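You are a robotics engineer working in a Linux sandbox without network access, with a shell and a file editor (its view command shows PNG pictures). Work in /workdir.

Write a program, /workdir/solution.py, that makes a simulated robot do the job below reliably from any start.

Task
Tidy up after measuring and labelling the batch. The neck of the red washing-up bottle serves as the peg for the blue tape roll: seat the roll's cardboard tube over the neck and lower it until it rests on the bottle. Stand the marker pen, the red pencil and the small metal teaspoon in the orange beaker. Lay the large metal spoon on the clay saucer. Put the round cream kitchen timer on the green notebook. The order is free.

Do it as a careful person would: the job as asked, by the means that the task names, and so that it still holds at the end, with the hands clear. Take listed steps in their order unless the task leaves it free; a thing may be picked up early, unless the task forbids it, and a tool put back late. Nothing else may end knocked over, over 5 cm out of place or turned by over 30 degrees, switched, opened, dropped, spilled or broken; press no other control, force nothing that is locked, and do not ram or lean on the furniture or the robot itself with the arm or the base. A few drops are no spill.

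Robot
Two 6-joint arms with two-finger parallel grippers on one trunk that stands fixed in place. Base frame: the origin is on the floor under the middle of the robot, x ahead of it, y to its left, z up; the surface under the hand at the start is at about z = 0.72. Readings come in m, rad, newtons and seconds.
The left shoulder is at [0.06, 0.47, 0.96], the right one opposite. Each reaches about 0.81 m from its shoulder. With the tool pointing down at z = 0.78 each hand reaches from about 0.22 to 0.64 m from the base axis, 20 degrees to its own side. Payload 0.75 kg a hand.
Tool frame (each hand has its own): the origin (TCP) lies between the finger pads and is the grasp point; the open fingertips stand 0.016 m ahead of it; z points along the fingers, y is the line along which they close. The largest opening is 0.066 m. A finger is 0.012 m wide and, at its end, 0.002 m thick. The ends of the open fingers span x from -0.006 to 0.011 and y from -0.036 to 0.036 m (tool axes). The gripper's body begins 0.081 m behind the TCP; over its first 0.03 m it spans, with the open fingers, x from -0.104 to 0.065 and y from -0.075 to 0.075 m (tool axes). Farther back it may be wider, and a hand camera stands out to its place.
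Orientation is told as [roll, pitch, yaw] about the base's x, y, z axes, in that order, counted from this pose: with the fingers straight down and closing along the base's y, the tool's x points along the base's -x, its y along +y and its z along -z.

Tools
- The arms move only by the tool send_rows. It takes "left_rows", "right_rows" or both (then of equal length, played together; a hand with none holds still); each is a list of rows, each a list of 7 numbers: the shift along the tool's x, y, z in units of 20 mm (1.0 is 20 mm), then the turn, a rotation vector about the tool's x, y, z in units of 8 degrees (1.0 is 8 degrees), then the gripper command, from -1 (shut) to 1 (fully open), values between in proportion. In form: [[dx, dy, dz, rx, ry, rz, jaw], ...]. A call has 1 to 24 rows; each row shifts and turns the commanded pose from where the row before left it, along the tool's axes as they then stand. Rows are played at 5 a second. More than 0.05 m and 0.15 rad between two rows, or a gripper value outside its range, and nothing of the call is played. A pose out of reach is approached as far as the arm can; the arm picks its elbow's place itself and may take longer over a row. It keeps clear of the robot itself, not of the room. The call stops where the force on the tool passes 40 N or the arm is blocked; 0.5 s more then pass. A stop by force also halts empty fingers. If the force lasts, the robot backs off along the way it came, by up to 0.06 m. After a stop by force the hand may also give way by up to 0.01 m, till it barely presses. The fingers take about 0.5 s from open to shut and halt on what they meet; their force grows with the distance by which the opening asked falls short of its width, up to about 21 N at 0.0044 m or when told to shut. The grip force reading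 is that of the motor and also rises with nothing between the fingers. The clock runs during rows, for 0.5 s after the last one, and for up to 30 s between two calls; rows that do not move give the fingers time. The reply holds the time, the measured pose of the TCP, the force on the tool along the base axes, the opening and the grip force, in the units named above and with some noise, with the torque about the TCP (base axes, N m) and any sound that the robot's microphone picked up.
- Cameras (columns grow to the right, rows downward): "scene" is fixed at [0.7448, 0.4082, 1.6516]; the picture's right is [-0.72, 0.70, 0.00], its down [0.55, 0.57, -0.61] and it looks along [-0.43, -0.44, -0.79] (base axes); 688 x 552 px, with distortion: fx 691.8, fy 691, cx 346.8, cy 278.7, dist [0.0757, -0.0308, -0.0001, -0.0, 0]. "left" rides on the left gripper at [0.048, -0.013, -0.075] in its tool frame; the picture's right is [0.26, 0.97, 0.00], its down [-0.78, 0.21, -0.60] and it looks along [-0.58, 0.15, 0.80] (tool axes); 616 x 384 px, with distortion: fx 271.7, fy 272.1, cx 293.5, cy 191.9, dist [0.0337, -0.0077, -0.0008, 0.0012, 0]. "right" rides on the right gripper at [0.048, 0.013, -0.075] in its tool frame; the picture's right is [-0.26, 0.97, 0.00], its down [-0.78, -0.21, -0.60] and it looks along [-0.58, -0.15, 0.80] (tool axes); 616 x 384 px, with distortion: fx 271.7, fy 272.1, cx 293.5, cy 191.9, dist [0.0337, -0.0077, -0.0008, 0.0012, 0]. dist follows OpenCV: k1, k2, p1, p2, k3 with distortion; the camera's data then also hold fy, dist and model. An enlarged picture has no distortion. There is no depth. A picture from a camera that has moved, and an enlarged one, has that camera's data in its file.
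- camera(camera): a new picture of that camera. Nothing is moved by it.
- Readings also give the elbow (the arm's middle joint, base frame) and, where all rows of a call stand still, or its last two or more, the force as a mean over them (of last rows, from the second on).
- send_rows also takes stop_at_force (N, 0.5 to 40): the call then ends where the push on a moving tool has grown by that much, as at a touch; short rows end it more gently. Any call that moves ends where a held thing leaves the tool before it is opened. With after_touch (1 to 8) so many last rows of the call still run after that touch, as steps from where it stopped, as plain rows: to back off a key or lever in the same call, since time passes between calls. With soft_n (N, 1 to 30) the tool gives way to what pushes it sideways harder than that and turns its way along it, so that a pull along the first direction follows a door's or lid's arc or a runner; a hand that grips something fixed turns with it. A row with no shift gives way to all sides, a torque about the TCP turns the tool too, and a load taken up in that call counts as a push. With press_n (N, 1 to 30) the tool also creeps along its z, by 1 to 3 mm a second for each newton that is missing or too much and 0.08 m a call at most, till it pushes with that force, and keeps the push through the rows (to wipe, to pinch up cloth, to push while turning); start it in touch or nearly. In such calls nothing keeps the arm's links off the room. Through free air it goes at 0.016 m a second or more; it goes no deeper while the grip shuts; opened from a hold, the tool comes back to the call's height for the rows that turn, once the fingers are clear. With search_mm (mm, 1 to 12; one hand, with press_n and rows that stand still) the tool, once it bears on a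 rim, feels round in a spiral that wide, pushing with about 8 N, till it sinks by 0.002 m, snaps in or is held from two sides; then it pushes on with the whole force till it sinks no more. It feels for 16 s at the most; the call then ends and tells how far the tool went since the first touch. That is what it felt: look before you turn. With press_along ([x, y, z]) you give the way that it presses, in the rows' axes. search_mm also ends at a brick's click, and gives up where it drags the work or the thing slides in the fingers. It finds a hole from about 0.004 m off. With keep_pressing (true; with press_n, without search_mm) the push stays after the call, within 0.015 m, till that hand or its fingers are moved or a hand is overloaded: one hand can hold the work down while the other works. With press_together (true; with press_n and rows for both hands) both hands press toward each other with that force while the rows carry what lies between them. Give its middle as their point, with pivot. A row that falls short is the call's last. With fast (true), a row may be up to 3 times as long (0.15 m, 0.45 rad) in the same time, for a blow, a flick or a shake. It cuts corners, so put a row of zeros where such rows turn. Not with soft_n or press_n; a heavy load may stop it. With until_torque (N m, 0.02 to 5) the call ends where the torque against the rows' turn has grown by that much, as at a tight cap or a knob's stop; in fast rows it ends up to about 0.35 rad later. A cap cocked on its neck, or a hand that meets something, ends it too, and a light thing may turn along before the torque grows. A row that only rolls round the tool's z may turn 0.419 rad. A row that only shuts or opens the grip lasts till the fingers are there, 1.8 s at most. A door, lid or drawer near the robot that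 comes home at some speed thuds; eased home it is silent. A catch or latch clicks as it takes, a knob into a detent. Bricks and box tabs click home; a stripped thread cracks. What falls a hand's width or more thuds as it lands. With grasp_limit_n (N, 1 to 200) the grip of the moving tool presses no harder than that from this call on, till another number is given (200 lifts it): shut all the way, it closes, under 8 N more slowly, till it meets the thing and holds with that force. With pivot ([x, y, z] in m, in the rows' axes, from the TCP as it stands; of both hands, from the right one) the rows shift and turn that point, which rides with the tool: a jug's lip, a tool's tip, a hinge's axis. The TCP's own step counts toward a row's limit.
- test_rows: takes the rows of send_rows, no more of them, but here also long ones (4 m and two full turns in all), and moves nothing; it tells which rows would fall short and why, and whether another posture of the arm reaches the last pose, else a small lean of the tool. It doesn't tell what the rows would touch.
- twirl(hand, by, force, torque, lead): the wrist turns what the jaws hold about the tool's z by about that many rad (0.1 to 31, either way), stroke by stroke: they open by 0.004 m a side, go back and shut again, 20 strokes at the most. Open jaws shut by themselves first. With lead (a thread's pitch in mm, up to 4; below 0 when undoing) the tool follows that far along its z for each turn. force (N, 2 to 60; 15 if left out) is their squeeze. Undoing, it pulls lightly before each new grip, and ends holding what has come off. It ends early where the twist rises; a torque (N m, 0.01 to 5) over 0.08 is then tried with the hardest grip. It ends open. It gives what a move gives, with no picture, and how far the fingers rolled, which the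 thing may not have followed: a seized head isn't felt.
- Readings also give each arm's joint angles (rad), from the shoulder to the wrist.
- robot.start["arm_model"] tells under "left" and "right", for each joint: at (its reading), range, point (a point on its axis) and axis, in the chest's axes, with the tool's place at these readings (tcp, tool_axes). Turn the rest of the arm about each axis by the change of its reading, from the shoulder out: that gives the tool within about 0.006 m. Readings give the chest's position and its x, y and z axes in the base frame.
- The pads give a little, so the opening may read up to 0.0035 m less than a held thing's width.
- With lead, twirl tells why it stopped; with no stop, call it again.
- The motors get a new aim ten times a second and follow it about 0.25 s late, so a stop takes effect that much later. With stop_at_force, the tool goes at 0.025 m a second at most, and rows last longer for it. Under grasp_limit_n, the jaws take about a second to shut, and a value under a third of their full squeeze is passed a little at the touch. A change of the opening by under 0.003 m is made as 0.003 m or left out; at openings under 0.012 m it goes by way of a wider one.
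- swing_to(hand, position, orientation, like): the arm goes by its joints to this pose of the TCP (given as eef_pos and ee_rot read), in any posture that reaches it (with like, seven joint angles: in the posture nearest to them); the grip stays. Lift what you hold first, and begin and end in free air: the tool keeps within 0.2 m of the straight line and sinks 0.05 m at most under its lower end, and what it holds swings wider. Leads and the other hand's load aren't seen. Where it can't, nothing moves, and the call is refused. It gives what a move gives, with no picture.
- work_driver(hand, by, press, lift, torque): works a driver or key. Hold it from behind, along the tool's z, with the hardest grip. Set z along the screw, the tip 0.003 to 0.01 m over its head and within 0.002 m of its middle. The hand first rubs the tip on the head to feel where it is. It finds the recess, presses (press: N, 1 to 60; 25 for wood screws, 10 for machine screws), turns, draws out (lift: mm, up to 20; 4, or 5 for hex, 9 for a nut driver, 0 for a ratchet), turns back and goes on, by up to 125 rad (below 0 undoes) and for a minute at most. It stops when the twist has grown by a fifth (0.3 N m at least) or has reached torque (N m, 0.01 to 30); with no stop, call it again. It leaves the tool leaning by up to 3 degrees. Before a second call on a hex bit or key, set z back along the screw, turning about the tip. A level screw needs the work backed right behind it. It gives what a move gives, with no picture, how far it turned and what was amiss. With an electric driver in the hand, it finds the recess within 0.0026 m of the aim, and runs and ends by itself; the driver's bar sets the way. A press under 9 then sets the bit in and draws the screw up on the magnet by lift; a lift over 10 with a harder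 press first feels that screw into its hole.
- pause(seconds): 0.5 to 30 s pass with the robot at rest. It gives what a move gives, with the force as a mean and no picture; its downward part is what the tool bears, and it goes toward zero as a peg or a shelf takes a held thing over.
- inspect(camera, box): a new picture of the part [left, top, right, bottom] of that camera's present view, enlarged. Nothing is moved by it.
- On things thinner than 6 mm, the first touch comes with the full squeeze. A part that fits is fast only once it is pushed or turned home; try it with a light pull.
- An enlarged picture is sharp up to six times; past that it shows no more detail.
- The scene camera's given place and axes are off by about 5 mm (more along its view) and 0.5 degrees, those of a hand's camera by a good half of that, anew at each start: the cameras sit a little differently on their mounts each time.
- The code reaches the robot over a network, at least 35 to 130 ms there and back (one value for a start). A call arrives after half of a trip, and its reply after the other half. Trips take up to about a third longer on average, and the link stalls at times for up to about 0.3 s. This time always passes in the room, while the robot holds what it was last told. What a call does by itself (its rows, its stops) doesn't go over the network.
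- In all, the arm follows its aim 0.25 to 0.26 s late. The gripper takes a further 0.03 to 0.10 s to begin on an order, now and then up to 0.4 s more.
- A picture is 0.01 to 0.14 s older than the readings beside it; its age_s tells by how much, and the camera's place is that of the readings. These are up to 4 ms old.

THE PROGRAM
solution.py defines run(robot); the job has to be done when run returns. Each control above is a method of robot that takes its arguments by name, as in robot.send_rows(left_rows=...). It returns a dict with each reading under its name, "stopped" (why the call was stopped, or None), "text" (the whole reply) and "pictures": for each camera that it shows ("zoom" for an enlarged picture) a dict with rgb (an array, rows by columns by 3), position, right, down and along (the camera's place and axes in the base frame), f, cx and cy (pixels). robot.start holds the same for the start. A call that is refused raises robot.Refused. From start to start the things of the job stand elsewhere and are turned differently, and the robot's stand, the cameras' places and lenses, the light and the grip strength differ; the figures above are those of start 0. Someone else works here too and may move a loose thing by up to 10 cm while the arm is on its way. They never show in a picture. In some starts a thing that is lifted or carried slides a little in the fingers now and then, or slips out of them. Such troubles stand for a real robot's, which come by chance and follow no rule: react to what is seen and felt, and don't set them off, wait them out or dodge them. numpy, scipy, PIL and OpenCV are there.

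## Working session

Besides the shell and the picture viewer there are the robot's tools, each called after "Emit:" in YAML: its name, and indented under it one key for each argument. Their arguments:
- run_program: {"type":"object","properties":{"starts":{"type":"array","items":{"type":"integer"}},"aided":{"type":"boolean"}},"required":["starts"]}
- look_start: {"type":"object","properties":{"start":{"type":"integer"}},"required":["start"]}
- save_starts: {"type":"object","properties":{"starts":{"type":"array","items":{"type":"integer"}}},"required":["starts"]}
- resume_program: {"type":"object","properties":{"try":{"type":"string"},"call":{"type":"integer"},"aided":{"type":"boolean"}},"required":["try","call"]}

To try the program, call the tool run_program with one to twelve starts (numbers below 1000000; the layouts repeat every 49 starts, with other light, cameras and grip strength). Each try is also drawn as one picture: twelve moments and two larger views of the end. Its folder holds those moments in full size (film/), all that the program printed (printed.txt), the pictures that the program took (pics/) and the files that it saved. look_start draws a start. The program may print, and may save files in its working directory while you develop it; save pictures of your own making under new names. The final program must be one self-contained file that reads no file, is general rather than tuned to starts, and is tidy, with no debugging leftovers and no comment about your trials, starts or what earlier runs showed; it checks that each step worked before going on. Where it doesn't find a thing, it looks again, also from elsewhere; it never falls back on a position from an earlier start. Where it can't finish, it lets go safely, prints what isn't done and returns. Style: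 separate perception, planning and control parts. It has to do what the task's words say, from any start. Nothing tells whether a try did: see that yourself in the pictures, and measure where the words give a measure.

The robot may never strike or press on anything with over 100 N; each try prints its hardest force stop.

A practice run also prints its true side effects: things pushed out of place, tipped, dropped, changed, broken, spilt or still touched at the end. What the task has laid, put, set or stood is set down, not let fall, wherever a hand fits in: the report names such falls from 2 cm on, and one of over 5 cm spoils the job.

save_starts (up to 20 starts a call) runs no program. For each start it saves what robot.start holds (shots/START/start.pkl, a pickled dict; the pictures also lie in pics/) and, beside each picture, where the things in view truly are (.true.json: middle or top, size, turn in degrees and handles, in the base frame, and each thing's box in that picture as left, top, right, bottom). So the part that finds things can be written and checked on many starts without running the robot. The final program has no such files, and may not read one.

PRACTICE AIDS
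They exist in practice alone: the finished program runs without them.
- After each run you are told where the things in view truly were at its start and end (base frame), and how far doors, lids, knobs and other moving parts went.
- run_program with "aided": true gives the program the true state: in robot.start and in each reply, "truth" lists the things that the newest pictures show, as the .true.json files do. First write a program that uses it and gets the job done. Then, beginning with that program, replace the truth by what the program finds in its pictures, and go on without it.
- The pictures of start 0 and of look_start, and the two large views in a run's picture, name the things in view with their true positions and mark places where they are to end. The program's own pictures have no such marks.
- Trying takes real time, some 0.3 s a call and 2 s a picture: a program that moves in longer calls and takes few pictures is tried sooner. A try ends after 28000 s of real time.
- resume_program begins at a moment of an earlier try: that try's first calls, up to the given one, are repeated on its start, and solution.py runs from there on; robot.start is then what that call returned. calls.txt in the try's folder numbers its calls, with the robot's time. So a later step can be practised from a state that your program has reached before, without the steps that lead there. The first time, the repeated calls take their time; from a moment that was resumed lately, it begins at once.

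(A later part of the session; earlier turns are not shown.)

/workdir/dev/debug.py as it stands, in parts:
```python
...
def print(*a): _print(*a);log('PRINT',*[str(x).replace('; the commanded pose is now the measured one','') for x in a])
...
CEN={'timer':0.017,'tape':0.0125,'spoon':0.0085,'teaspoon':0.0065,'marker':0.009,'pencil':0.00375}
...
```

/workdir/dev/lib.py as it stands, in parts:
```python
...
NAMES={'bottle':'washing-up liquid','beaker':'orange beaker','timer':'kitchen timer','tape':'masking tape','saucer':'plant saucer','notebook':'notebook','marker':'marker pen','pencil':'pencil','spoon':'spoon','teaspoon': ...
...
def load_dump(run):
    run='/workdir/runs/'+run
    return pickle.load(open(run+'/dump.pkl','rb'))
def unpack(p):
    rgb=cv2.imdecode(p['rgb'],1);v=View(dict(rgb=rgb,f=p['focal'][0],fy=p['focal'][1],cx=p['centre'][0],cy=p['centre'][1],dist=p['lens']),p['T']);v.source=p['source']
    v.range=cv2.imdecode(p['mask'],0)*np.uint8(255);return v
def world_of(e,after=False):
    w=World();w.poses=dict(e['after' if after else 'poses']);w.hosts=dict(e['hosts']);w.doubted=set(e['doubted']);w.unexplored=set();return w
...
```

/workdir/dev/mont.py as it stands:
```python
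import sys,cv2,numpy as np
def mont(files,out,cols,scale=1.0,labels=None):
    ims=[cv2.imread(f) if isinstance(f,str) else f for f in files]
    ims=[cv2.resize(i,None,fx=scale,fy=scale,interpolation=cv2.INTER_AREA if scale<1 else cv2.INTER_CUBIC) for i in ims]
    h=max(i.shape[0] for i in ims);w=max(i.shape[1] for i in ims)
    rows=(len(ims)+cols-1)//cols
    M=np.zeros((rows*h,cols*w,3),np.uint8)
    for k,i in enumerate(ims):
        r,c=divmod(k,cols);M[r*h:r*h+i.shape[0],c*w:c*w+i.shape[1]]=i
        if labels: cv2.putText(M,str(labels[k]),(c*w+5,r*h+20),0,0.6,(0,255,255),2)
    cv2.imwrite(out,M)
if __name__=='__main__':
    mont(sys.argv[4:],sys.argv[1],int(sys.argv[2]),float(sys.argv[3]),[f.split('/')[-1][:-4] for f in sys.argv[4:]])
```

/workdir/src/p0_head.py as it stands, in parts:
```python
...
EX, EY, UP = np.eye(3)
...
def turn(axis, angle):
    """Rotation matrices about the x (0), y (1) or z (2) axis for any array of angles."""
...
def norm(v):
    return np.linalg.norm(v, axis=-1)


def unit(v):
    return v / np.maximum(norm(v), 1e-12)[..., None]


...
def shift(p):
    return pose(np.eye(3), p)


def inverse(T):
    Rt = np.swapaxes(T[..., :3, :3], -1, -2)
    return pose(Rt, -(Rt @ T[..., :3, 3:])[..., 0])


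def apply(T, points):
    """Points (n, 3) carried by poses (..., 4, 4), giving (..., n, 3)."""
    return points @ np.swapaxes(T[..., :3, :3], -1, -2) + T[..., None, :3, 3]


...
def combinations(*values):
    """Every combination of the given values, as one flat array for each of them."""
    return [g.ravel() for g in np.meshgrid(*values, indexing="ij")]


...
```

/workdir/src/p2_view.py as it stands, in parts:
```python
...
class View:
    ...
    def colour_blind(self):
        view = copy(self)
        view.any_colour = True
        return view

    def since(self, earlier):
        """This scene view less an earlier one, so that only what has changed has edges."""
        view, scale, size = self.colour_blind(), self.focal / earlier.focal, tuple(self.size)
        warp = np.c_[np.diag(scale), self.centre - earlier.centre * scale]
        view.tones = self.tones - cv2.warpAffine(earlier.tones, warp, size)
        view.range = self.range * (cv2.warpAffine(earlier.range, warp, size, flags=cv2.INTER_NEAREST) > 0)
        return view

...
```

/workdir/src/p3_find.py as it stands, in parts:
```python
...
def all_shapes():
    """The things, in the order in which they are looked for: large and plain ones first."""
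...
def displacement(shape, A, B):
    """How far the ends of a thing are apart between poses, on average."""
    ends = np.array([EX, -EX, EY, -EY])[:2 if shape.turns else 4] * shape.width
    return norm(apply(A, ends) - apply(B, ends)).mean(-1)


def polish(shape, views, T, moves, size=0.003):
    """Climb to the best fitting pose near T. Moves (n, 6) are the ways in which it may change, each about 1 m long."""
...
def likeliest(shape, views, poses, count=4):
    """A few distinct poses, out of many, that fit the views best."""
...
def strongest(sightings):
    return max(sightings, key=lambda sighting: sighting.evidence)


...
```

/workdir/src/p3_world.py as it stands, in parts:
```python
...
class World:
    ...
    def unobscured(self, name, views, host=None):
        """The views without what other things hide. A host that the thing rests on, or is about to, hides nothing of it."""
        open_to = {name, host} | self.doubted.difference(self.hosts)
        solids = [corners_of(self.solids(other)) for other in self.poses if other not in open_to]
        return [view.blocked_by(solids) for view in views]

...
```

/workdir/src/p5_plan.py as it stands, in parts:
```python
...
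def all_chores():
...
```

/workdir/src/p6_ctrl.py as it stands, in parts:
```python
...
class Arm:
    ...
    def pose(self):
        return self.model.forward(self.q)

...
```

View /workdir/dev/m.png

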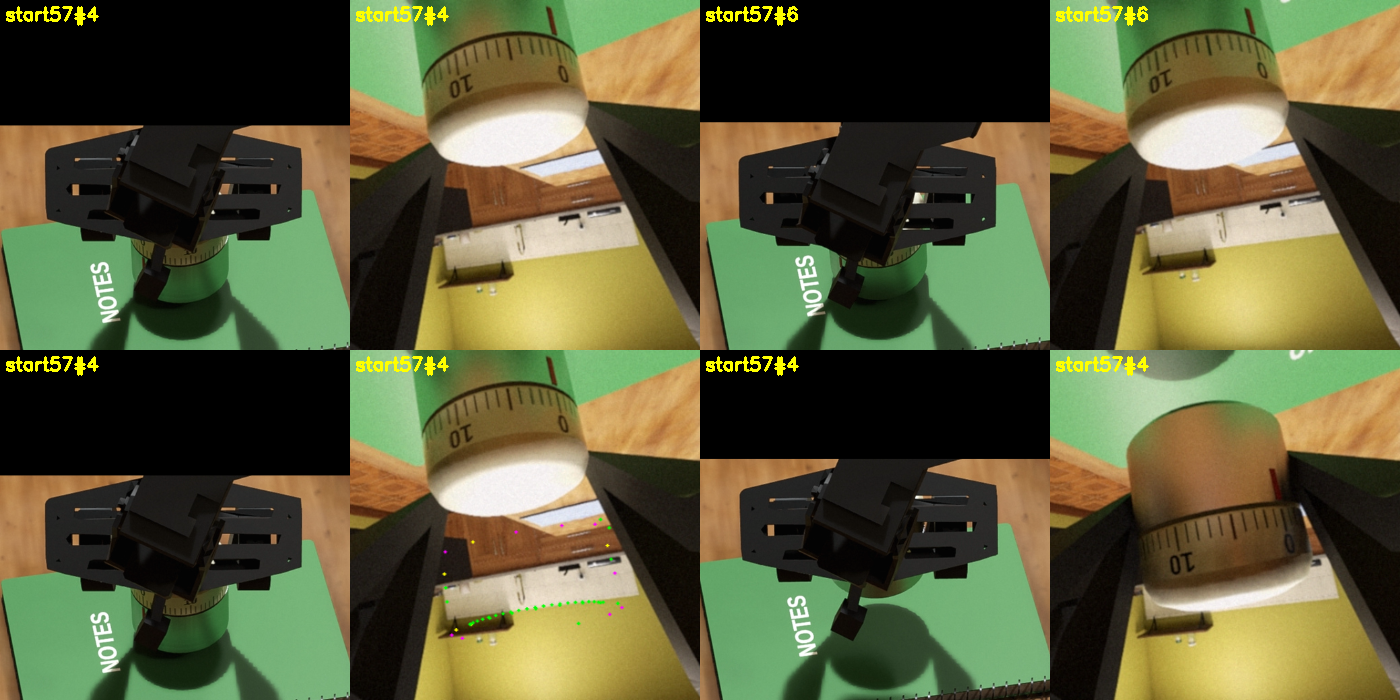

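```bash
cd /workdir/dev && cat > t59.py <<'E'
"""in-hand search on all recorded looks: near vs wide"""
from lib import *
import os,sys
SH=all_shapes();CEN={'timer':0.017,'tape':0.0125,'spoon':0.0085,'teaspoon':0.0065,'marker':0.009,'pencil':0.00375};HOST={c.thing:c.host for c in all_chores()}
def looks(pats):
    for run in sorted(sum((glob.glob('/workdir/runs/'+p) for p in pats),[])):
        run=os.path.basename(run);D=load_dump(run);back=None
        for n,e in enumerate(D):
            if e['held'] is None and e['views'][0]['source'][0]=='scene' and len(e['views'])!=2: back=e['views'][0]
            if e['kind']!='hand': continue
            w=world_of(e);name=e['held'];host=HOST[name]
            views=w.unobscured(name,[unpack(e['views'][0]).since(unpack(back)),unpack(e['views'][1]).colour_blind()],host)
            tool=min(e['tools'].values(),key=lambda T:norm(T[:3,3]-unpack(e['views'][1]).eye))
            t,h=e['truth'][NAMES[name]],e['truth'][NAMES[host]];c=t['centre']+(w.poses[host][:3,3]-h['centre'])*[1,1,0]
            yield run,n,name,views,tool,e['hold'],(lambda T,c=c,name=name:1000*norm(c-apply(T,UP[None]*CEN[name])[0]))
def both(shape,views,tool,hold):
    pads = shift([0.0025, 0, 0.012])
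    axes, centre = hold[:3, :3], (inverse(hold) @ pads)[:3, 3]
    moves = np.vstack([np.c_[np.zeros((3, 3)), axes * [[1], [0.5], [1]]], np.r_[axes[1], np.cross(centre, axes[1])] / (2 * shape.width)])
    best = polish(shape, views, tool @ hold, moves, 0.0015)
    reach=(-0.018,0.019) if shape.thin else (-0.75*shape.height,0.007)
    swing, across, along = combinations(np.arange(-0.72, 0.73, 0.03), np.arange(-0.006, 0.007, 0.003), np.arange(*reach, 0.003))
    lengthwise = unit(hold[:3, 0 if shape.thin else 2] * [1, 0, 1])
    slides = np.outer(along, lengthwise) + np.outer(across, np.cross(EY, lengthwise))
    poses = tool @ pads @ pose(turn(1, swing), np.zeros(3)) @ shift(slides) @ inverse(pads) @ hold
    return best,strongest(polish(shape, views, T, moves) for T in likeliest(shape, views, poses, 3))
if __name__=='__main__':
  for run,n,name,views,tool,hold,err in looks(sys.argv[1:]):
    a,b=both(SH[name],views,tool,hold);d=displacement(SH[name],a.T,b.T)
    print(run,n,name,'near %.2f ev %.2f sh %.2f err %.0f | wide %.2f ev %.2f sh %.2f err %.0f | apart %.0f'%(a.fit,a.evidence,a.shown,err(a.T),b.fit,b.evidence,b.shown,err(b.T),1000*d),flush=True)
E
export OMP_NUM_THREADS=1 OPENBLAS_NUM_THREADS=1; time (python t59.py '022_*' '028_*' '029_*' > o1.txt 2>&1 & python t59.py '035_*' '041_*' '042_*' > o2.txt 2>&1; wait); cat o1.txt o2.txt | wc -l; cat o1.txt o2.txt | awk '$NF>4 || $11>8' | sort -k3,3 -s | cut -c1-130
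```

```text
184
022_start15 29 pencil near 0.92 ev 0.50 sh 0.80 err 2 | wide 0.92 ev 0.51 sh 0.81 err 12 | apart 10
022_start16 29 pencil near 0.90 ev 0.57 sh 0.95 err 2 | wide 0.88 ev 0.56 sh 0.97 err 7 | apart 6
022_start2 34 pencil near 0.88 ev 0.49 sh 0.84 err 1 | wide 0.83 ev 0.51 sh 0.95 err 17 | apart 17
022_start5 34 pencil near 0.91 ev 0.53 sh 0.87 err 2 | wide 0.88 ev 0.54 sh 0.93 err 14 | apart 13
028_start19 29 pencil near 0.89 ev 0.28 sh 0.47 err 4 | wide 0.71 ev 0.20 sh 0.50 err 12 | apart 16
028_start53 33 pencil near 0.96 ev 0.47 sh 0.71 err 2 | wide 0.86 ev 0.44 sh 0.78 err 6 | apart 6
028_start55 34 pencil near 0.97 ev 0.56 sh 0.83 err 2 | wide 0.94 ev 0.51 sh 0.80 err 12 | apart 11
029_start57 41 pencil near 0.93 ev 0.56 sh 0.88 err 2 | wide 0.88 ev 0.50 sh 0.85 err 8 | apart 9
029_start61 30 pencil near 0.77 ev 0.54 sh 1.15 err 2 | wide 0.78 ev 0.61 sh 1.27 err 7 | apart 6
029_start66 42 pencil near 0.98 ev 0.40 sh 0.59 err 1 | wide 0.97 ev 0.45 sh 0.67 err 11 | apart 12
029_start68 30 pencil near 0.97 ev 0.50 sh 0.74 err 1 | wide 0.94 ev 0.50 sh 0.78 err 5 | apart 7
035_start20 29 pencil near 0.90 ev 0.51 sh 0.86 err 3 | wide 0.84 ev 0.48 sh 0.90 err 13 | apart 13
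035_start21 29 pencil near 0.83 ev 0.47 sh 0.89 err 1 | wide 0.83 ev 0.47 sh 0.89 err 13 | apart 12
035_start22 29 pencil near 0.90 ev 0.47 sh 0.78 err 3 | wide 0.90 ev 0.49 sh 0.81 err 4 | apart 8
035_start23 33 pencil near 0.87 ev 0.49 sh 0.85 err 3 | wide 0.91 ev 0.65 sh 1.07 err 10 | apart 23
042_start3 33 pencil near 0.96 ev 0.52 sh 0.78 err 3 | wide 0.92 ev 0.52 sh 0.85 err 13 | apart 15
022_start15 14 spoon near 0.80 ev 0.44 sh 0.89 err 6 | wide 0.74 ev 0.49 sh 1.11 err 20 | apart 15
022_start3 18 spoon near 0.91 ev 0.66 sh 1.09 err 3 | wide 0.81 ev 0.73 sh 1.43 err 22 | apart 41
028_start18 18 spoon near 0.55 ev 0.41 sh 1.67 err 9 | wide 0.89 ev 0.74 sh 1.27 err 5 | apart 10
028_start53 14 spoon near 0.86 ev 0.25 sh 0.44 err 2 | wide 0.87 ev 0.26 sh 0.46 err 11 | apart 15
028_start55 18 spoon near 0.64 ev 0.44 sh 1.28 err 2 | wide 0.91 ev 0.77 sh 1.26 err 1 | apart 15
029_start57 14 spoon near 0.92 ev 0.92 sh 1.49 err 2 | wide 0.93 ev 0.94 sh 1.50 err 1 | apart 7
029_start62 18 spoon near 0.38 ev 0.09 sh 1.07 err 26 | wide 0.96 ev 0.71 sh 1.08 err 1 | apart 47
029_start62 19 spoon near 0.77 ev 0.52 sh 1.10 err 2 | wide 0.95 ev 0.70 sh 1.08 err 1 | apart 5
029_start62 20 spoon near 0.60 ev 0.34 sh 1.13 err 4 | wide 0.95 ev 0.69 sh 1.06 err 1 | apart 12
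029_start62 22 spoon near 0.57 ev 0.27 sh 1.03 err 9 | wide 0.96 ev 0.71 sh 1.08 err 2 | apart 16
029_start66 18 spoon near 0.89 ev 0.70 sh 1.19 err 2 | wide 0.93 ev 0.72 sh 1.15 err 3 | apart 5
029_start68 14 spoon near 0.96 ev 0.78 sh 1.19 err 3 | wide 0.95 ev 0.79 sh 1.21 err 1 | apart 5
035_start21 14 spoon near 0.68 ev 0.55 sh 1.44 err 6 | wide 0.86 ev 0.74 sh 1.32 err 2 | apart 7
035_start22 14 spoon near 0.81 ev 0.47 sh 0.91 err 3 | wide 0.76 ev 0.44 sh 0.95 err 18 | apart 47
035_start23 18 spoon near 0.92 ev 0.68 sh 1.09 err 1 | wide 0.95 ev 0.71 sh 1.09 err 4 | apart 5
035_start57 15 spoon near 0.91 ev 0.88 sh 1.44 err 1 | wide 0.91 ev 0.90 sh 1.47 err 3 | apart 5
042_start22 15 spoon near 0.84 ev 0.45 sh 0.82 err 5 | wide 0.84 ev 0.52 sh 0.97 err 12 | apart 17
042_start3 18 spoon near 0.91 ev 0.71 sh 1.16 err 5 | wide 0.90 ev 0.68 sh 1.14 err 9 | apart 6
042_start5 14 spoon near 0.94 ev 0.73 sh 1.14 err 2 | wide 0.86 ev 0.75 sh 1.33 err 10 | apart 14
028_start18 13 tape near 0.92 ev 0.35 sh 0.56 err 3 | wide 0.79 ev 0.26 sh 0.53 err 2 | apart 8
041_start3 9 tape near 0.91 ev 0.39 sh 0.63 err 3 | wide 0.87 ev 0.39 sh 0.67 err 5 | apart 5
042_start3 9 tape near 0.83 ev 0.32 sh 0.61 err 1 | wide 0.89 ev 0.36 sh 0.62 err 6 | apart 5
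022_start2 24 teaspoon near 0.93 ev 0.61 sh 0.96 err 2 | wide 0.91 ev 0.71 sh 1.16 err 18 | apart 28
022_start3 23 teaspoon near 0.95 ev 0.49 sh 0.74 err 1 | wide 0.92 ev 0.49 sh 0.78 err 16 | apart 15
028_start18 24 teaspoon near 0.87 ev 0.64 sh 1.11 err 1 | wide 0.78 ev 0.62 sh 1.28 err 5 | apart 7
029_start61 20 teaspoon near 0.83 ev 0.48 sh 0.90 err 1 | wide 0.81 ev 0.48 sh 0.95 err 2 | apart 7
029_start66 23 teaspoon near 0.93 ev 0.66 sh 1.05 err 1 | wide 0.96 ev 0.69 sh 1.05 err 3 | apart 5
029_start66 32 teaspoon near 0.89 ev 0.50 sh 0.86 err 3 | wide 0.83 ev 0.53 sh 1.00 err 31 | apart 40
029_start68 19 teaspoon near 0.98 ev 0.65 sh 0.96 err 2 | wide 0.89 ev 0.74 sh 1.25 err 7 | apart 20
035_start20 19 teaspoon near 0.90 ev 0.73 sh 1.22 err 2 | wide 0.84 ev 0.75 sh 1.37 err 9 | apart 8
035_start21 19 teaspoon near 0.89 ev 0.49 sh 0.84 err 2 | wide 0.76 ev 0.71 sh 1.55 err 17 | apart 21
035_start22 19 teaspoon near 0.90 ev 0.69 sh 1.15 err 3 | wide 0.85 ev 0.71 sh 1.29 err 8 | apart 9
035_start23 23 teaspoon near 0.94 ev 0.63 sh 0.99 err 3 | wide 0.87 ev 0.66 sh 1.15 err 17 | apart 17
042_start2 23 teaspoon near 0.95 ev 0.57 sh 0.88 err 3 | wide 0.92 ev 0.66 sh 1.05 err 21 | apart 20
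042_start22 20 teaspoon near 0.93 ev 0.72 sh 1.14 err 2 | wide 0.88 ev 0.77 sh 1.32 err 5 | apart 18
042_start3 23 teaspoon near 0.98 ev 0.48 sh 0.71 err 3 | wide 0.94 ev 0.50 sh 0.79 err 11 | apart 11
022_start15 4 timer near 0.79 ev 0.34 sh 0.69 err 5 | wide 0.86 ev 0.40 sh 0.71 err 6 | apart 6
022_start16 4 timer near 0.69 ev 0.32 sh 0.82 err 4 | wide 0.83 ev 0.41 sh 0.77 err 7 | apart 12
022_start2 4 timer near 0.66 ev 0.40 sh 1.12 err 10 | wide 0.77 ev 0.50 sh 1.06 err 8 | apart 4
022_start3 4 timer near 0.68 ev 0.40 sh 1.05 err 3 | wide 0.71 ev 0.45 sh 1.10 err 34 | apart 35
022_start5 4 timer near 0.87 ev 0.58 sh 1.03 err 5 | wide 0.94 ev 0.67 sh 1.04 err 10 | apart 6
028_start18 8 timer near 0.84 ev 0.53 sh 0.97 err 3 | wide 0.85 ev 0.57 sh 1.03 err 4 | apart 5
028_start19 4 timer near 0.88 ev 0.68 sh 1.18 err 5 | wide 0.87 ev 0.71 sh 1.26 err 2 | apart 7
028_start53 4 timer near 0.70 ev 0.45 sh 1.11 err 1 | wide 0.83 ev 0.58 sh 1.10 err 4 | apart 5
028_start54 4 timer near 0.88 ev 0.39 sh 0.67 err 4 | wide 0.90 ev 0.48 sh 0.80 err 14 | apart 14
028_start55 4 timer near 0.89 ev 0.42 sh 0.71 err 6 | wide 0.92 ev 0.43 sh 0.69 err 12 | apart 11
029_start57 4 timer near 0.87 ev 0.40 sh 0.70 err 2 | wide 0.91 ev 0.44 sh 0.71 err 6 | apart 8
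029_start61 4 timer near 0.79 ev 0.50 sh 1.02 err 4 | wide 0.89 ev 0.61 sh 1.03 err 4 | apart 6
029_start62 4 timer near 0.98 ev 0.39 sh 0.58 err 4 | wide 0.95 ev 0.40 sh 0.62 err 1 | apart 10
029_start66 4 timer near 0.87 ev 0.50 sh 0.88 err 2 | wide 0.87 ev 0.50 sh 0.87 err 5 | apart 6
029_start68 4 timer near 0.79 ev 0.33 sh 0.67 err 3 | wide 0.83 ev 0.39 sh 0.73 err 8 | apart 8
035_start21 4 timer near 0.98 ev 0.43 sh 0.64 err 3 | wide 0.93 ev 0.46 sh 0.73 err 8 | apart 13
035_start22 4 timer near 0.72 ev 0.30 sh 0.71 err 3 | wide 0.85 ev 0.40 sh 0.73 err 9 | apart 10
035_start23 8 timer near 0.73 ev 0.40 sh 0.92 err 1 | wide 0.93 ev 0.57 sh 0.91 err 4 | apart 7
035_start57 4 timer near 0.90 ev 0.42 sh 0.70 err 5 | wide 0.92 ev 0.44 sh 0.72 err 6 | apart 12
041_start2 4 timer near 0.69 ev 0.41 sh 1.05 err 5 | wide 0.79 ev 0.51 sh 1.05 err 8 | apart 6
041_start3 4 timer near 0.63 ev 0.35 sh 1.04 err 5 | wide 0.71 ev 0.44 sh 1.07 err 34 | apart 35
041_start62 4 timer near 0.94 ev 0.35 sh 0.55 err 1 | wide 0.91 ev 0.38 sh 0.62 err 3 | apart 12
042_start2 8 timer near 0.59 ev 0.30 sh 1.05 err 2 | wide 0.75 ev 0.49 sh 1.09 err 9 | apart 11
042_start22 4 timer near 0.62 ev 0.22 sh 0.70 err 4 | wide 0.88 ev 0.42 sh 0.73 err 10 | apart 10
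042_start22 5 timer near 0.93 ev 0.46 sh 0.73 err 10 | wide 0.94 ev 0.47 sh 0.73 err 9 | apart 2
042_start3 4 timer near 0.61 ev 0.33 sh 1.06 err 3 | wide 0.69 ev 0.43 sh 1.10 err 33 | apart 34
042_start5 4 timer near 0.80 ev 0.49 sh 0.98 err 3 | wide 0.90 ev 0.56 sh 0.95 err 6 | apart 6
042_start57 4 timer near 0.78 ev 0.34 sh 0.72 err 45 | wide 0.91 ev 0.46 sh 0.76 err 1 | apart 45
042_start57 5 timer near 0.82 ev 0.38 sh 0.72 err 39 | wide 0.85 ev 0.43 sh 0.77 err 2 | apart 39
042_start57 6 timer near 0.77 ev 0.33 sh 0.71 err 40 | wide 0.85 ev 0.39 sh 0.71 err 2 | apart 40
042_start57 7 timer near 0.77 ev 0.34 sh 0.71 err 46 | wide 0.90 ev 0.47 sh 0.79 err 2 | apart 46
042_start57 8 timer near 0.37 ev 0.09 sh 1.22 err 42 | wide 0.70 ev 0.48 sh 1.19 err 6 | apart 42
042_start57 9 timer near 0.37 ev 0.09 sh 1.26 err 47 | wide 0.83 ev 0.65 sh 1.23 err 1 | apart 47
042_start57 10 timer near 0.42 ev 0.14 sh 1.20 err 45 | wide 0.81 ev 0.62 sh 1.22 err 2 | apart 45
042_start57 11 timer near 0.35 ev 0.05 sh 1.09 err 42 | wide 0.78 ev 0.59 sh 1.22 err 1 | apart 41
042_start57 12 timer near 0.34 ev 0.05 sh 1.17 err 45 | wide 0.76 ev 0.55 sh 1.18 err 2 | apart 44
042_start57 13 timer near 0.26 ev -0.04 sh 1.25 err 47 | wide 0.86 ev 0.67 sh 1.18 err 2 | apart 48
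042_start57 14 timer near 0.29 ev -0.01 sh 1.12 err 45 | wide 0.88 ev 0.69 sh 1.18 err 1 | apart 46
real	0m30.357s
user	0m53.135s
sys	0m1.021s
```

```bash
cd /workdir; ls; wc -l src/*.py; cat src/p7_job.py
```

```text
__pycache__
build.sh
dev
pics
runs
shots
solution.py
src
start0
   181 src/p0_head.py
   101 src/p1_kin.py
   341 src/p2_view.py
   339 src/p3_find.py
   181 src/p3_world.py
   132 src/p4_space.py
   329 src/p5_plan.py
   189 src/p6_ctrl.py
   304 src/p7_job.py
  2097 total


# ======================================================================================
# The job
# ======================================================================================

PARK = np.array([0, -0.9, 2.2, 0, 1.6, 0])


class Worker:
    """Looks, plans and moves, one chore and one arm at a time, and checks each step."""

    ROUNDS, ATTEMPTS = 3, 5

    def __init__(self, robot):
        self.rig, self.world, self.chores = Rig(robot), World(), all_chores()
        self.arms = list(self.rig.arms.values())
        self.held, self.hold, self.taken_from = None, None, None
        self.tours, self.backdrop = 0, None

    # ---------------------------------------------------------------- moving

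    def space(self, arm, extra=()):
        load = carried(self.hold, self.world.shapes[self.held].balls) if self.held else NO_BALLS
        return Space(arm.side, arm.model, self.world.obstacles(arm.side, [self.held]) + list(extra), arm.opening, load)

    def go(self, arm, q, extra=()):
        if arm.adrift:
            with tolerated():
                arm.retake_aim()
        for corner in self.space(arm, extra).route(arm.q, q):
            arm.follow([corner], 0.2 if self.held else 0.3)

    def slide(self, arm, poses, speed):
        """Take the tool straight from pose to pose."""
        path = [arm.q]
        for T in poses:
            path += list(line(arm.model, path[-1], T))
        arm.follow(path[1:], speed)

    def rise(self, arm, height):
        self.slide(arm, [shift(UP * height) @ arm.pose], 0.08)

    def park(self, arm):
        """Out of the way and out of the scene camera's sight, with the jaws open."""
        other = next(each for each in self.arms if each is not arm)
        for attempt in range(3):
            with tolerated():
                if attempt:
                    self.rise(arm, 0.04)
                if effort(arm.q - PARK) > 0.05:
                    self.go(arm, PARK, as_prisms(other.balls()[::2]))
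                if arm.jaw < 1:
                    arm.set_jaws(FULL_OPENING)
                return
        raise Trouble(f"the {arm.side} arm cannot get out of the way")

    # ---------------------------------------------------------------- looking

    def table_view(self):
        area = raster((0.17, -0.62), (0.78, 0.45), 0.02).reshape(-1, 3)
        self.backdrop = self.rig.scene_view(np.vstack([area, area[area[:, 0] > 0.45] + UP * 0.22]), 3)
        return self.backdrop

    def tour(self, arm, targets, count, calibrating=False):
        """Hand pictures that show the targets from close by or, while calibrating, teach most about the arm."""
        self.tours += 1
        postures, sharpness = lookouts(self.space(arm), self.rig.lenses[arm.side], targets, self.tours)
        views, wanted = [], np.ones(len(targets))
        for k in range(count):
            if not sharpness.any():
                break
            worth = -0.25 * effort(postures - arm.q)
            if calibrating:
                worth += np.log(np.minimum((sharpness > 0).sum(1), 200) + 1) * (1.2 if k < 3 else 0.7)
                worth += np.log(self.rig.calibration.doubt(arm.side, postures))
            else:
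                worth += np.log(sharpness @ wanted + 1e-6)
                wanted *= 1 - sharpness[worth.argmax()]
            q, eyes = postures[worth.argmax()], self.rig.calibration.camera(arm.side, postures)[:, :3, 3]
            apart = (effort(postures - q) if calibrating else norm(eyes - eyes[worth.argmax()])) > 0.12
            postures, sharpness = postures[apart], sharpness[apart]
            with tolerated():
                self.go(arm, q)
                views.append(self.rig.hand_view(arm))
        self.park(arm)
        return views

    def explore(self):
        """Find everything, and learn where the hands truly are."""
        rig, world = self.rig, self.world
        for arm in self.arms:
            self.park(arm)
        before = self.table_view()
        world.survey([before], world.things)
        rig.grain = GrainMap(before)
        for name in world.poses:
            rig.grain.leave_out(corners_of(world.solids(name)))
        grain = rig.grain.points[::25, ::25][rig.grain.seen[::25, ::25]]
        views = [view for arm in self.arms for view in self.tour(arm, grain, 8, calibrating=True)]
        self.world = world = World()
        world.survey([before] + views, world.shapes)
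        world.survey([self.table_view()], world.things)
        self.seek(world.shapes)
        world.unexplored.clear()

    def seek(self, names):
        """Look from several sides at those of these things that are little known, and sweep the table for missing ones."""
        views = self.make_sure(names)
        missing = [name for name in names if not self.world.knows(name)]
        if missing:
            table = raster((0.2, -0.6), (0.7, 0.42), 0.03).reshape(-1, 3)
            views += [view for arm in self.arms for view in self.tour(arm, table, 6)]
            self.world.survey([self.table_view()] + views, missing)
            self.make_sure(missing)

    def make_sure(self, names):
        world, views = self.world, []
        for name in names:
            if world.knows(name) and name not in BYSTANDERS and len(world.witnesses[name]) < 3:
                arm = self.rig.arms["left" if world.poses[name][1, 3] > 0 else "right"]
                views += self.tour(arm, corners_of(world.solids(name))[::6], 3)
                world.refine(name, [self.table_view()] + views)
        return views

    def look(self, arm, name, at_load=False):
        """Look closely at a thing and, if asked, at how the hand holds its load. Tells how far the thing has moved."""
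        world, before = self.world, self.world.poses[name]
        points = np.vstack([before[:3, 3] + circle(12) * 0.15, corners_of(world.solids(name)), arm.pose[:3, 3] + UP * 0.04])
        for _ in range(2):
            hand, scene = self.rig.hand_view(arm), self.rig.scene_view(points)
            if at_load:
                views = world.unobscured(self.held, [scene.since(self.backdrop), hand.colour_blind()], name)
                self.hold = search_in_hand(world.shapes[self.held], views, arm.pose, self.hold)
            if self.held:
                world.poses[self.held] = arm.pose @ self.hold
            if name == self.held:
                return 0.0
            world.track(name, [scene, hand], follow=self.held is not None)
            if world.knows(name):
                return displacement(world.shapes[name], before, world.poses[name])
        raise Trouble(f"the {name} is not where it was")

    # ---------------------------------------------------------------- taking and setting down

    def replan(self, chore, arm, plan, goal):
        """The plan as it fits the newest look, or a new one if it has become much worse."""
        planner = Planner(self.world, chore, arm, goal)
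        kept = planner.plan(plan.genes, self.hold)
        if kept.cost < min(plan.cost + 2, HOPELESS):
            return replace(kept, cost=plan.cost)
        plan = cheapest([planner], self.hold)
        if plan is None:
            raise Trouble(f"the {arm.side} arm has no way to move the {chore.thing}")
        return plan

    def take(self, chore, arm, plan, goal):
        world = self.world
        for _ in range(5):
            self.go(arm, plan.taking[0])
            self.look(arm, chore.thing)
            plan = self.replan(chore, arm, plan, goal)
            if effort(plan.taking[0] - arm.q) < 0.04:
                break
        else:
            raise Trouble(f"there is no steady way to take the {chore.thing}")
        arm.set_jaws(chore.opening)
        self.close_in(chore, arm, plan, 0.028)
        self.look(arm, chore.thing)
        if self.close_in(chore, arm, plan, 0.008) > 0.004 or not self.grip(chore, arm, plan):
            world.bad_grasps[chore.thing].append(plan.hold)
            raise Trouble(f"the {arm.side} hand did not get the {chore.thing}")
        self.taken_from = world.poses[chore.thing]
        hold = inverse(arm.pose) @ self.taken_from
        self.held, self.hold = chore.thing, pose(plan.hold[:3, :3], np.where(EY, plan.hold[:3, 3], hold[:3, 3]))
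        self.rise(arm, 0.05)
        self.check_grip(arm)
        return plan

    def close_in(self, chore, arm, plan, short):
        """Bring the tool to its grasp, but for a distance short of it. Tells by how much it misses that place."""
        grasp = self.world.poses[chore.thing] @ inverse(plan.hold)
        T = shift(unit(chore.approach(grasp)) * short) @ grasp
        self.slide(arm, [T], 0.06)
        if short > 0:
            arm.settle(T)
        return norm(arm.pose[:3, 3] - T[:3, 3])

    def grip(self, chore, arm, plan):
        """Go the last bit, deeper after a miss, and shut the jaws in two steps. Tells whether they have the thing."""
        misses = min(len(self.world.bad_grasps[chore.thing]), 2)
        self.close_in(chore, arm, plan, -chore.dive * (1 + misses / 2))
        arm.ease_off()
        arm.set_jaws(chore.widths[1])
        arm.set_jaws(0)
        return chore.widths[0] < arm.opening < chore.widths[1]

    def check_grip(self, arm):
        """The jaws tell whether the load is still there, and whether a flat handle has rolled over in them."""
        if arm.opening < EMPTY:
            raise Trouble(f"the {self.held} has slipped out of the grip")
        if arm.opening < 0.0035:
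            self.hold = rolled_flat(self.world.shapes[self.held], self.hold)

    def set_down(self, chore, arm, plan, goal):
        world, watched = self.world, chore.host if goal is None else chore.thing
        for _ in range(6):
            plan = self.replan(chore, arm, plan, goal)
            self.go(arm, plan.setting[0])
            self.check_grip(arm)
            world.poses[self.held] = arm.pose @ self.hold
            moved = self.look(arm, watched, at_load=True) > 0.006
            plan = self.replan(chore, arm, plan, goal)
            if moved or effort(plan.setting[0] - arm.q) > 0.04:
                continue
            *way, final, first, second = arm.model.forward(plan.setting)
            self.slide(arm, way[:1], 0.06)
            arm.settle(way[0], 0.002)
            self.slide(arm, way[1:], 0.08)
            arm.settle(way[-1], 0.002, 3)
            self.check_grip(arm)
            if self.look(arm, watched) < chore.play:
                break
            self.slide(arm, way[::-1], 0.08)
        else:
            raise Trouble(f"the {watched} does not stay in place")
        self.slide(arm, [final], 0.04)
        arm.ease_off()
        self.check_grip(arm)
        if goal is None:
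            world.suppose_on(chore.thing, chore.host, chore.rests(inverse(world.poses[chore.host]) @ arm.pose @ self.hold))
        else:
            world.suppose(chore.thing, goal)
        self.held = self.hold = None
        arm.set_jaws(chore.loosened)
        self.slide(arm, [first], 0.06)
        arm.settle(first, 0.005, 2)
        self.slide(arm, [second], 0.08)

    def back_off(self, arm):
        """Straight up, till the load is above whatever it is in or on."""
        height = 0.04
        if self.held:
            space, balls = self.space(arm), carried(arm.pose @ self.hold, self.world.shapes[self.held].balls)
            heights = np.arange(0.02, 0.16, 0.01)
            beside = np.vstack([np.zeros(3), circle(8) * 0.02])
            gaps = space.gap(carried(shift(beside + heights[:, None, None] * UP), balls)).min(1)
            height = heights[np.argmax(gaps > 0.005)]
        self.rise(arm, height)

    def recover(self, chore, arm):
        """What is still in the grip goes to its host by another way, or else back onto the table. Then the hand lets go."""
        goals = [None, None, self.taken_from, *free_places(self.world, chore.thing, 6)] if self.held else []
        while self.held and arm.opening > EMPTY and goals:
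            goal = goals.pop(0)
            with tolerated():
                self.back_off(arm)
                plan = cheapest([Planner(self.world, chore, arm, goal)], self.hold)
                if plan and (goal is not None or self.world.knows(chore.host)):
                    return self.set_down(chore, arm, plan, goal)
        if self.held:
            self.world.suppose(self.held, self.taken_from)
            self.held = self.hold = None
        if arm.opening < chore.loosened:
            arm.set_jaws(chore.loosened)
        self.back_off(arm)

    # ---------------------------------------------------------------- the whole

    def attempt(self, chore):
        """One move of a thing, and a look at what came of it."""
        self.seek([chore.host, chore.thing])
        for name in (chore.host, chore.thing):
            if not self.world.knows(name):
                raise Impasse(f"the {name} is not to be seen")
        if self.world.done(chore):
            return
        plan, goal = next_move(self.world, chore, self.arms)
        arm = self.rig.arms[plan.side]
        try:
            self.set_down(chore, arm, self.take(chore, arm, plan, goal), goal)
        except Trouble as trouble:
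            print(trouble)
            with tolerated():
                self.recover(chore, arm)
        self.park(arm)
        self.world.survey([self.table_view()], self.world.things)

    def work(self):
        self.explore()
        for chore in self.chores * self.ROUNDS:
            with tolerated(Impasse):
                for _ in range(self.ATTEMPTS):
                    if not self.world.done(chore):
                        self.attempt(chore)


def run(robot):
    worker = Worker(robot)
    with tolerated():
        worker.work()
    for chore in worker.chores:
        if not worker.world.done(chore):
            print(f"not done: the {chore.thing} is not known to be on or in the {chore.host}")
```

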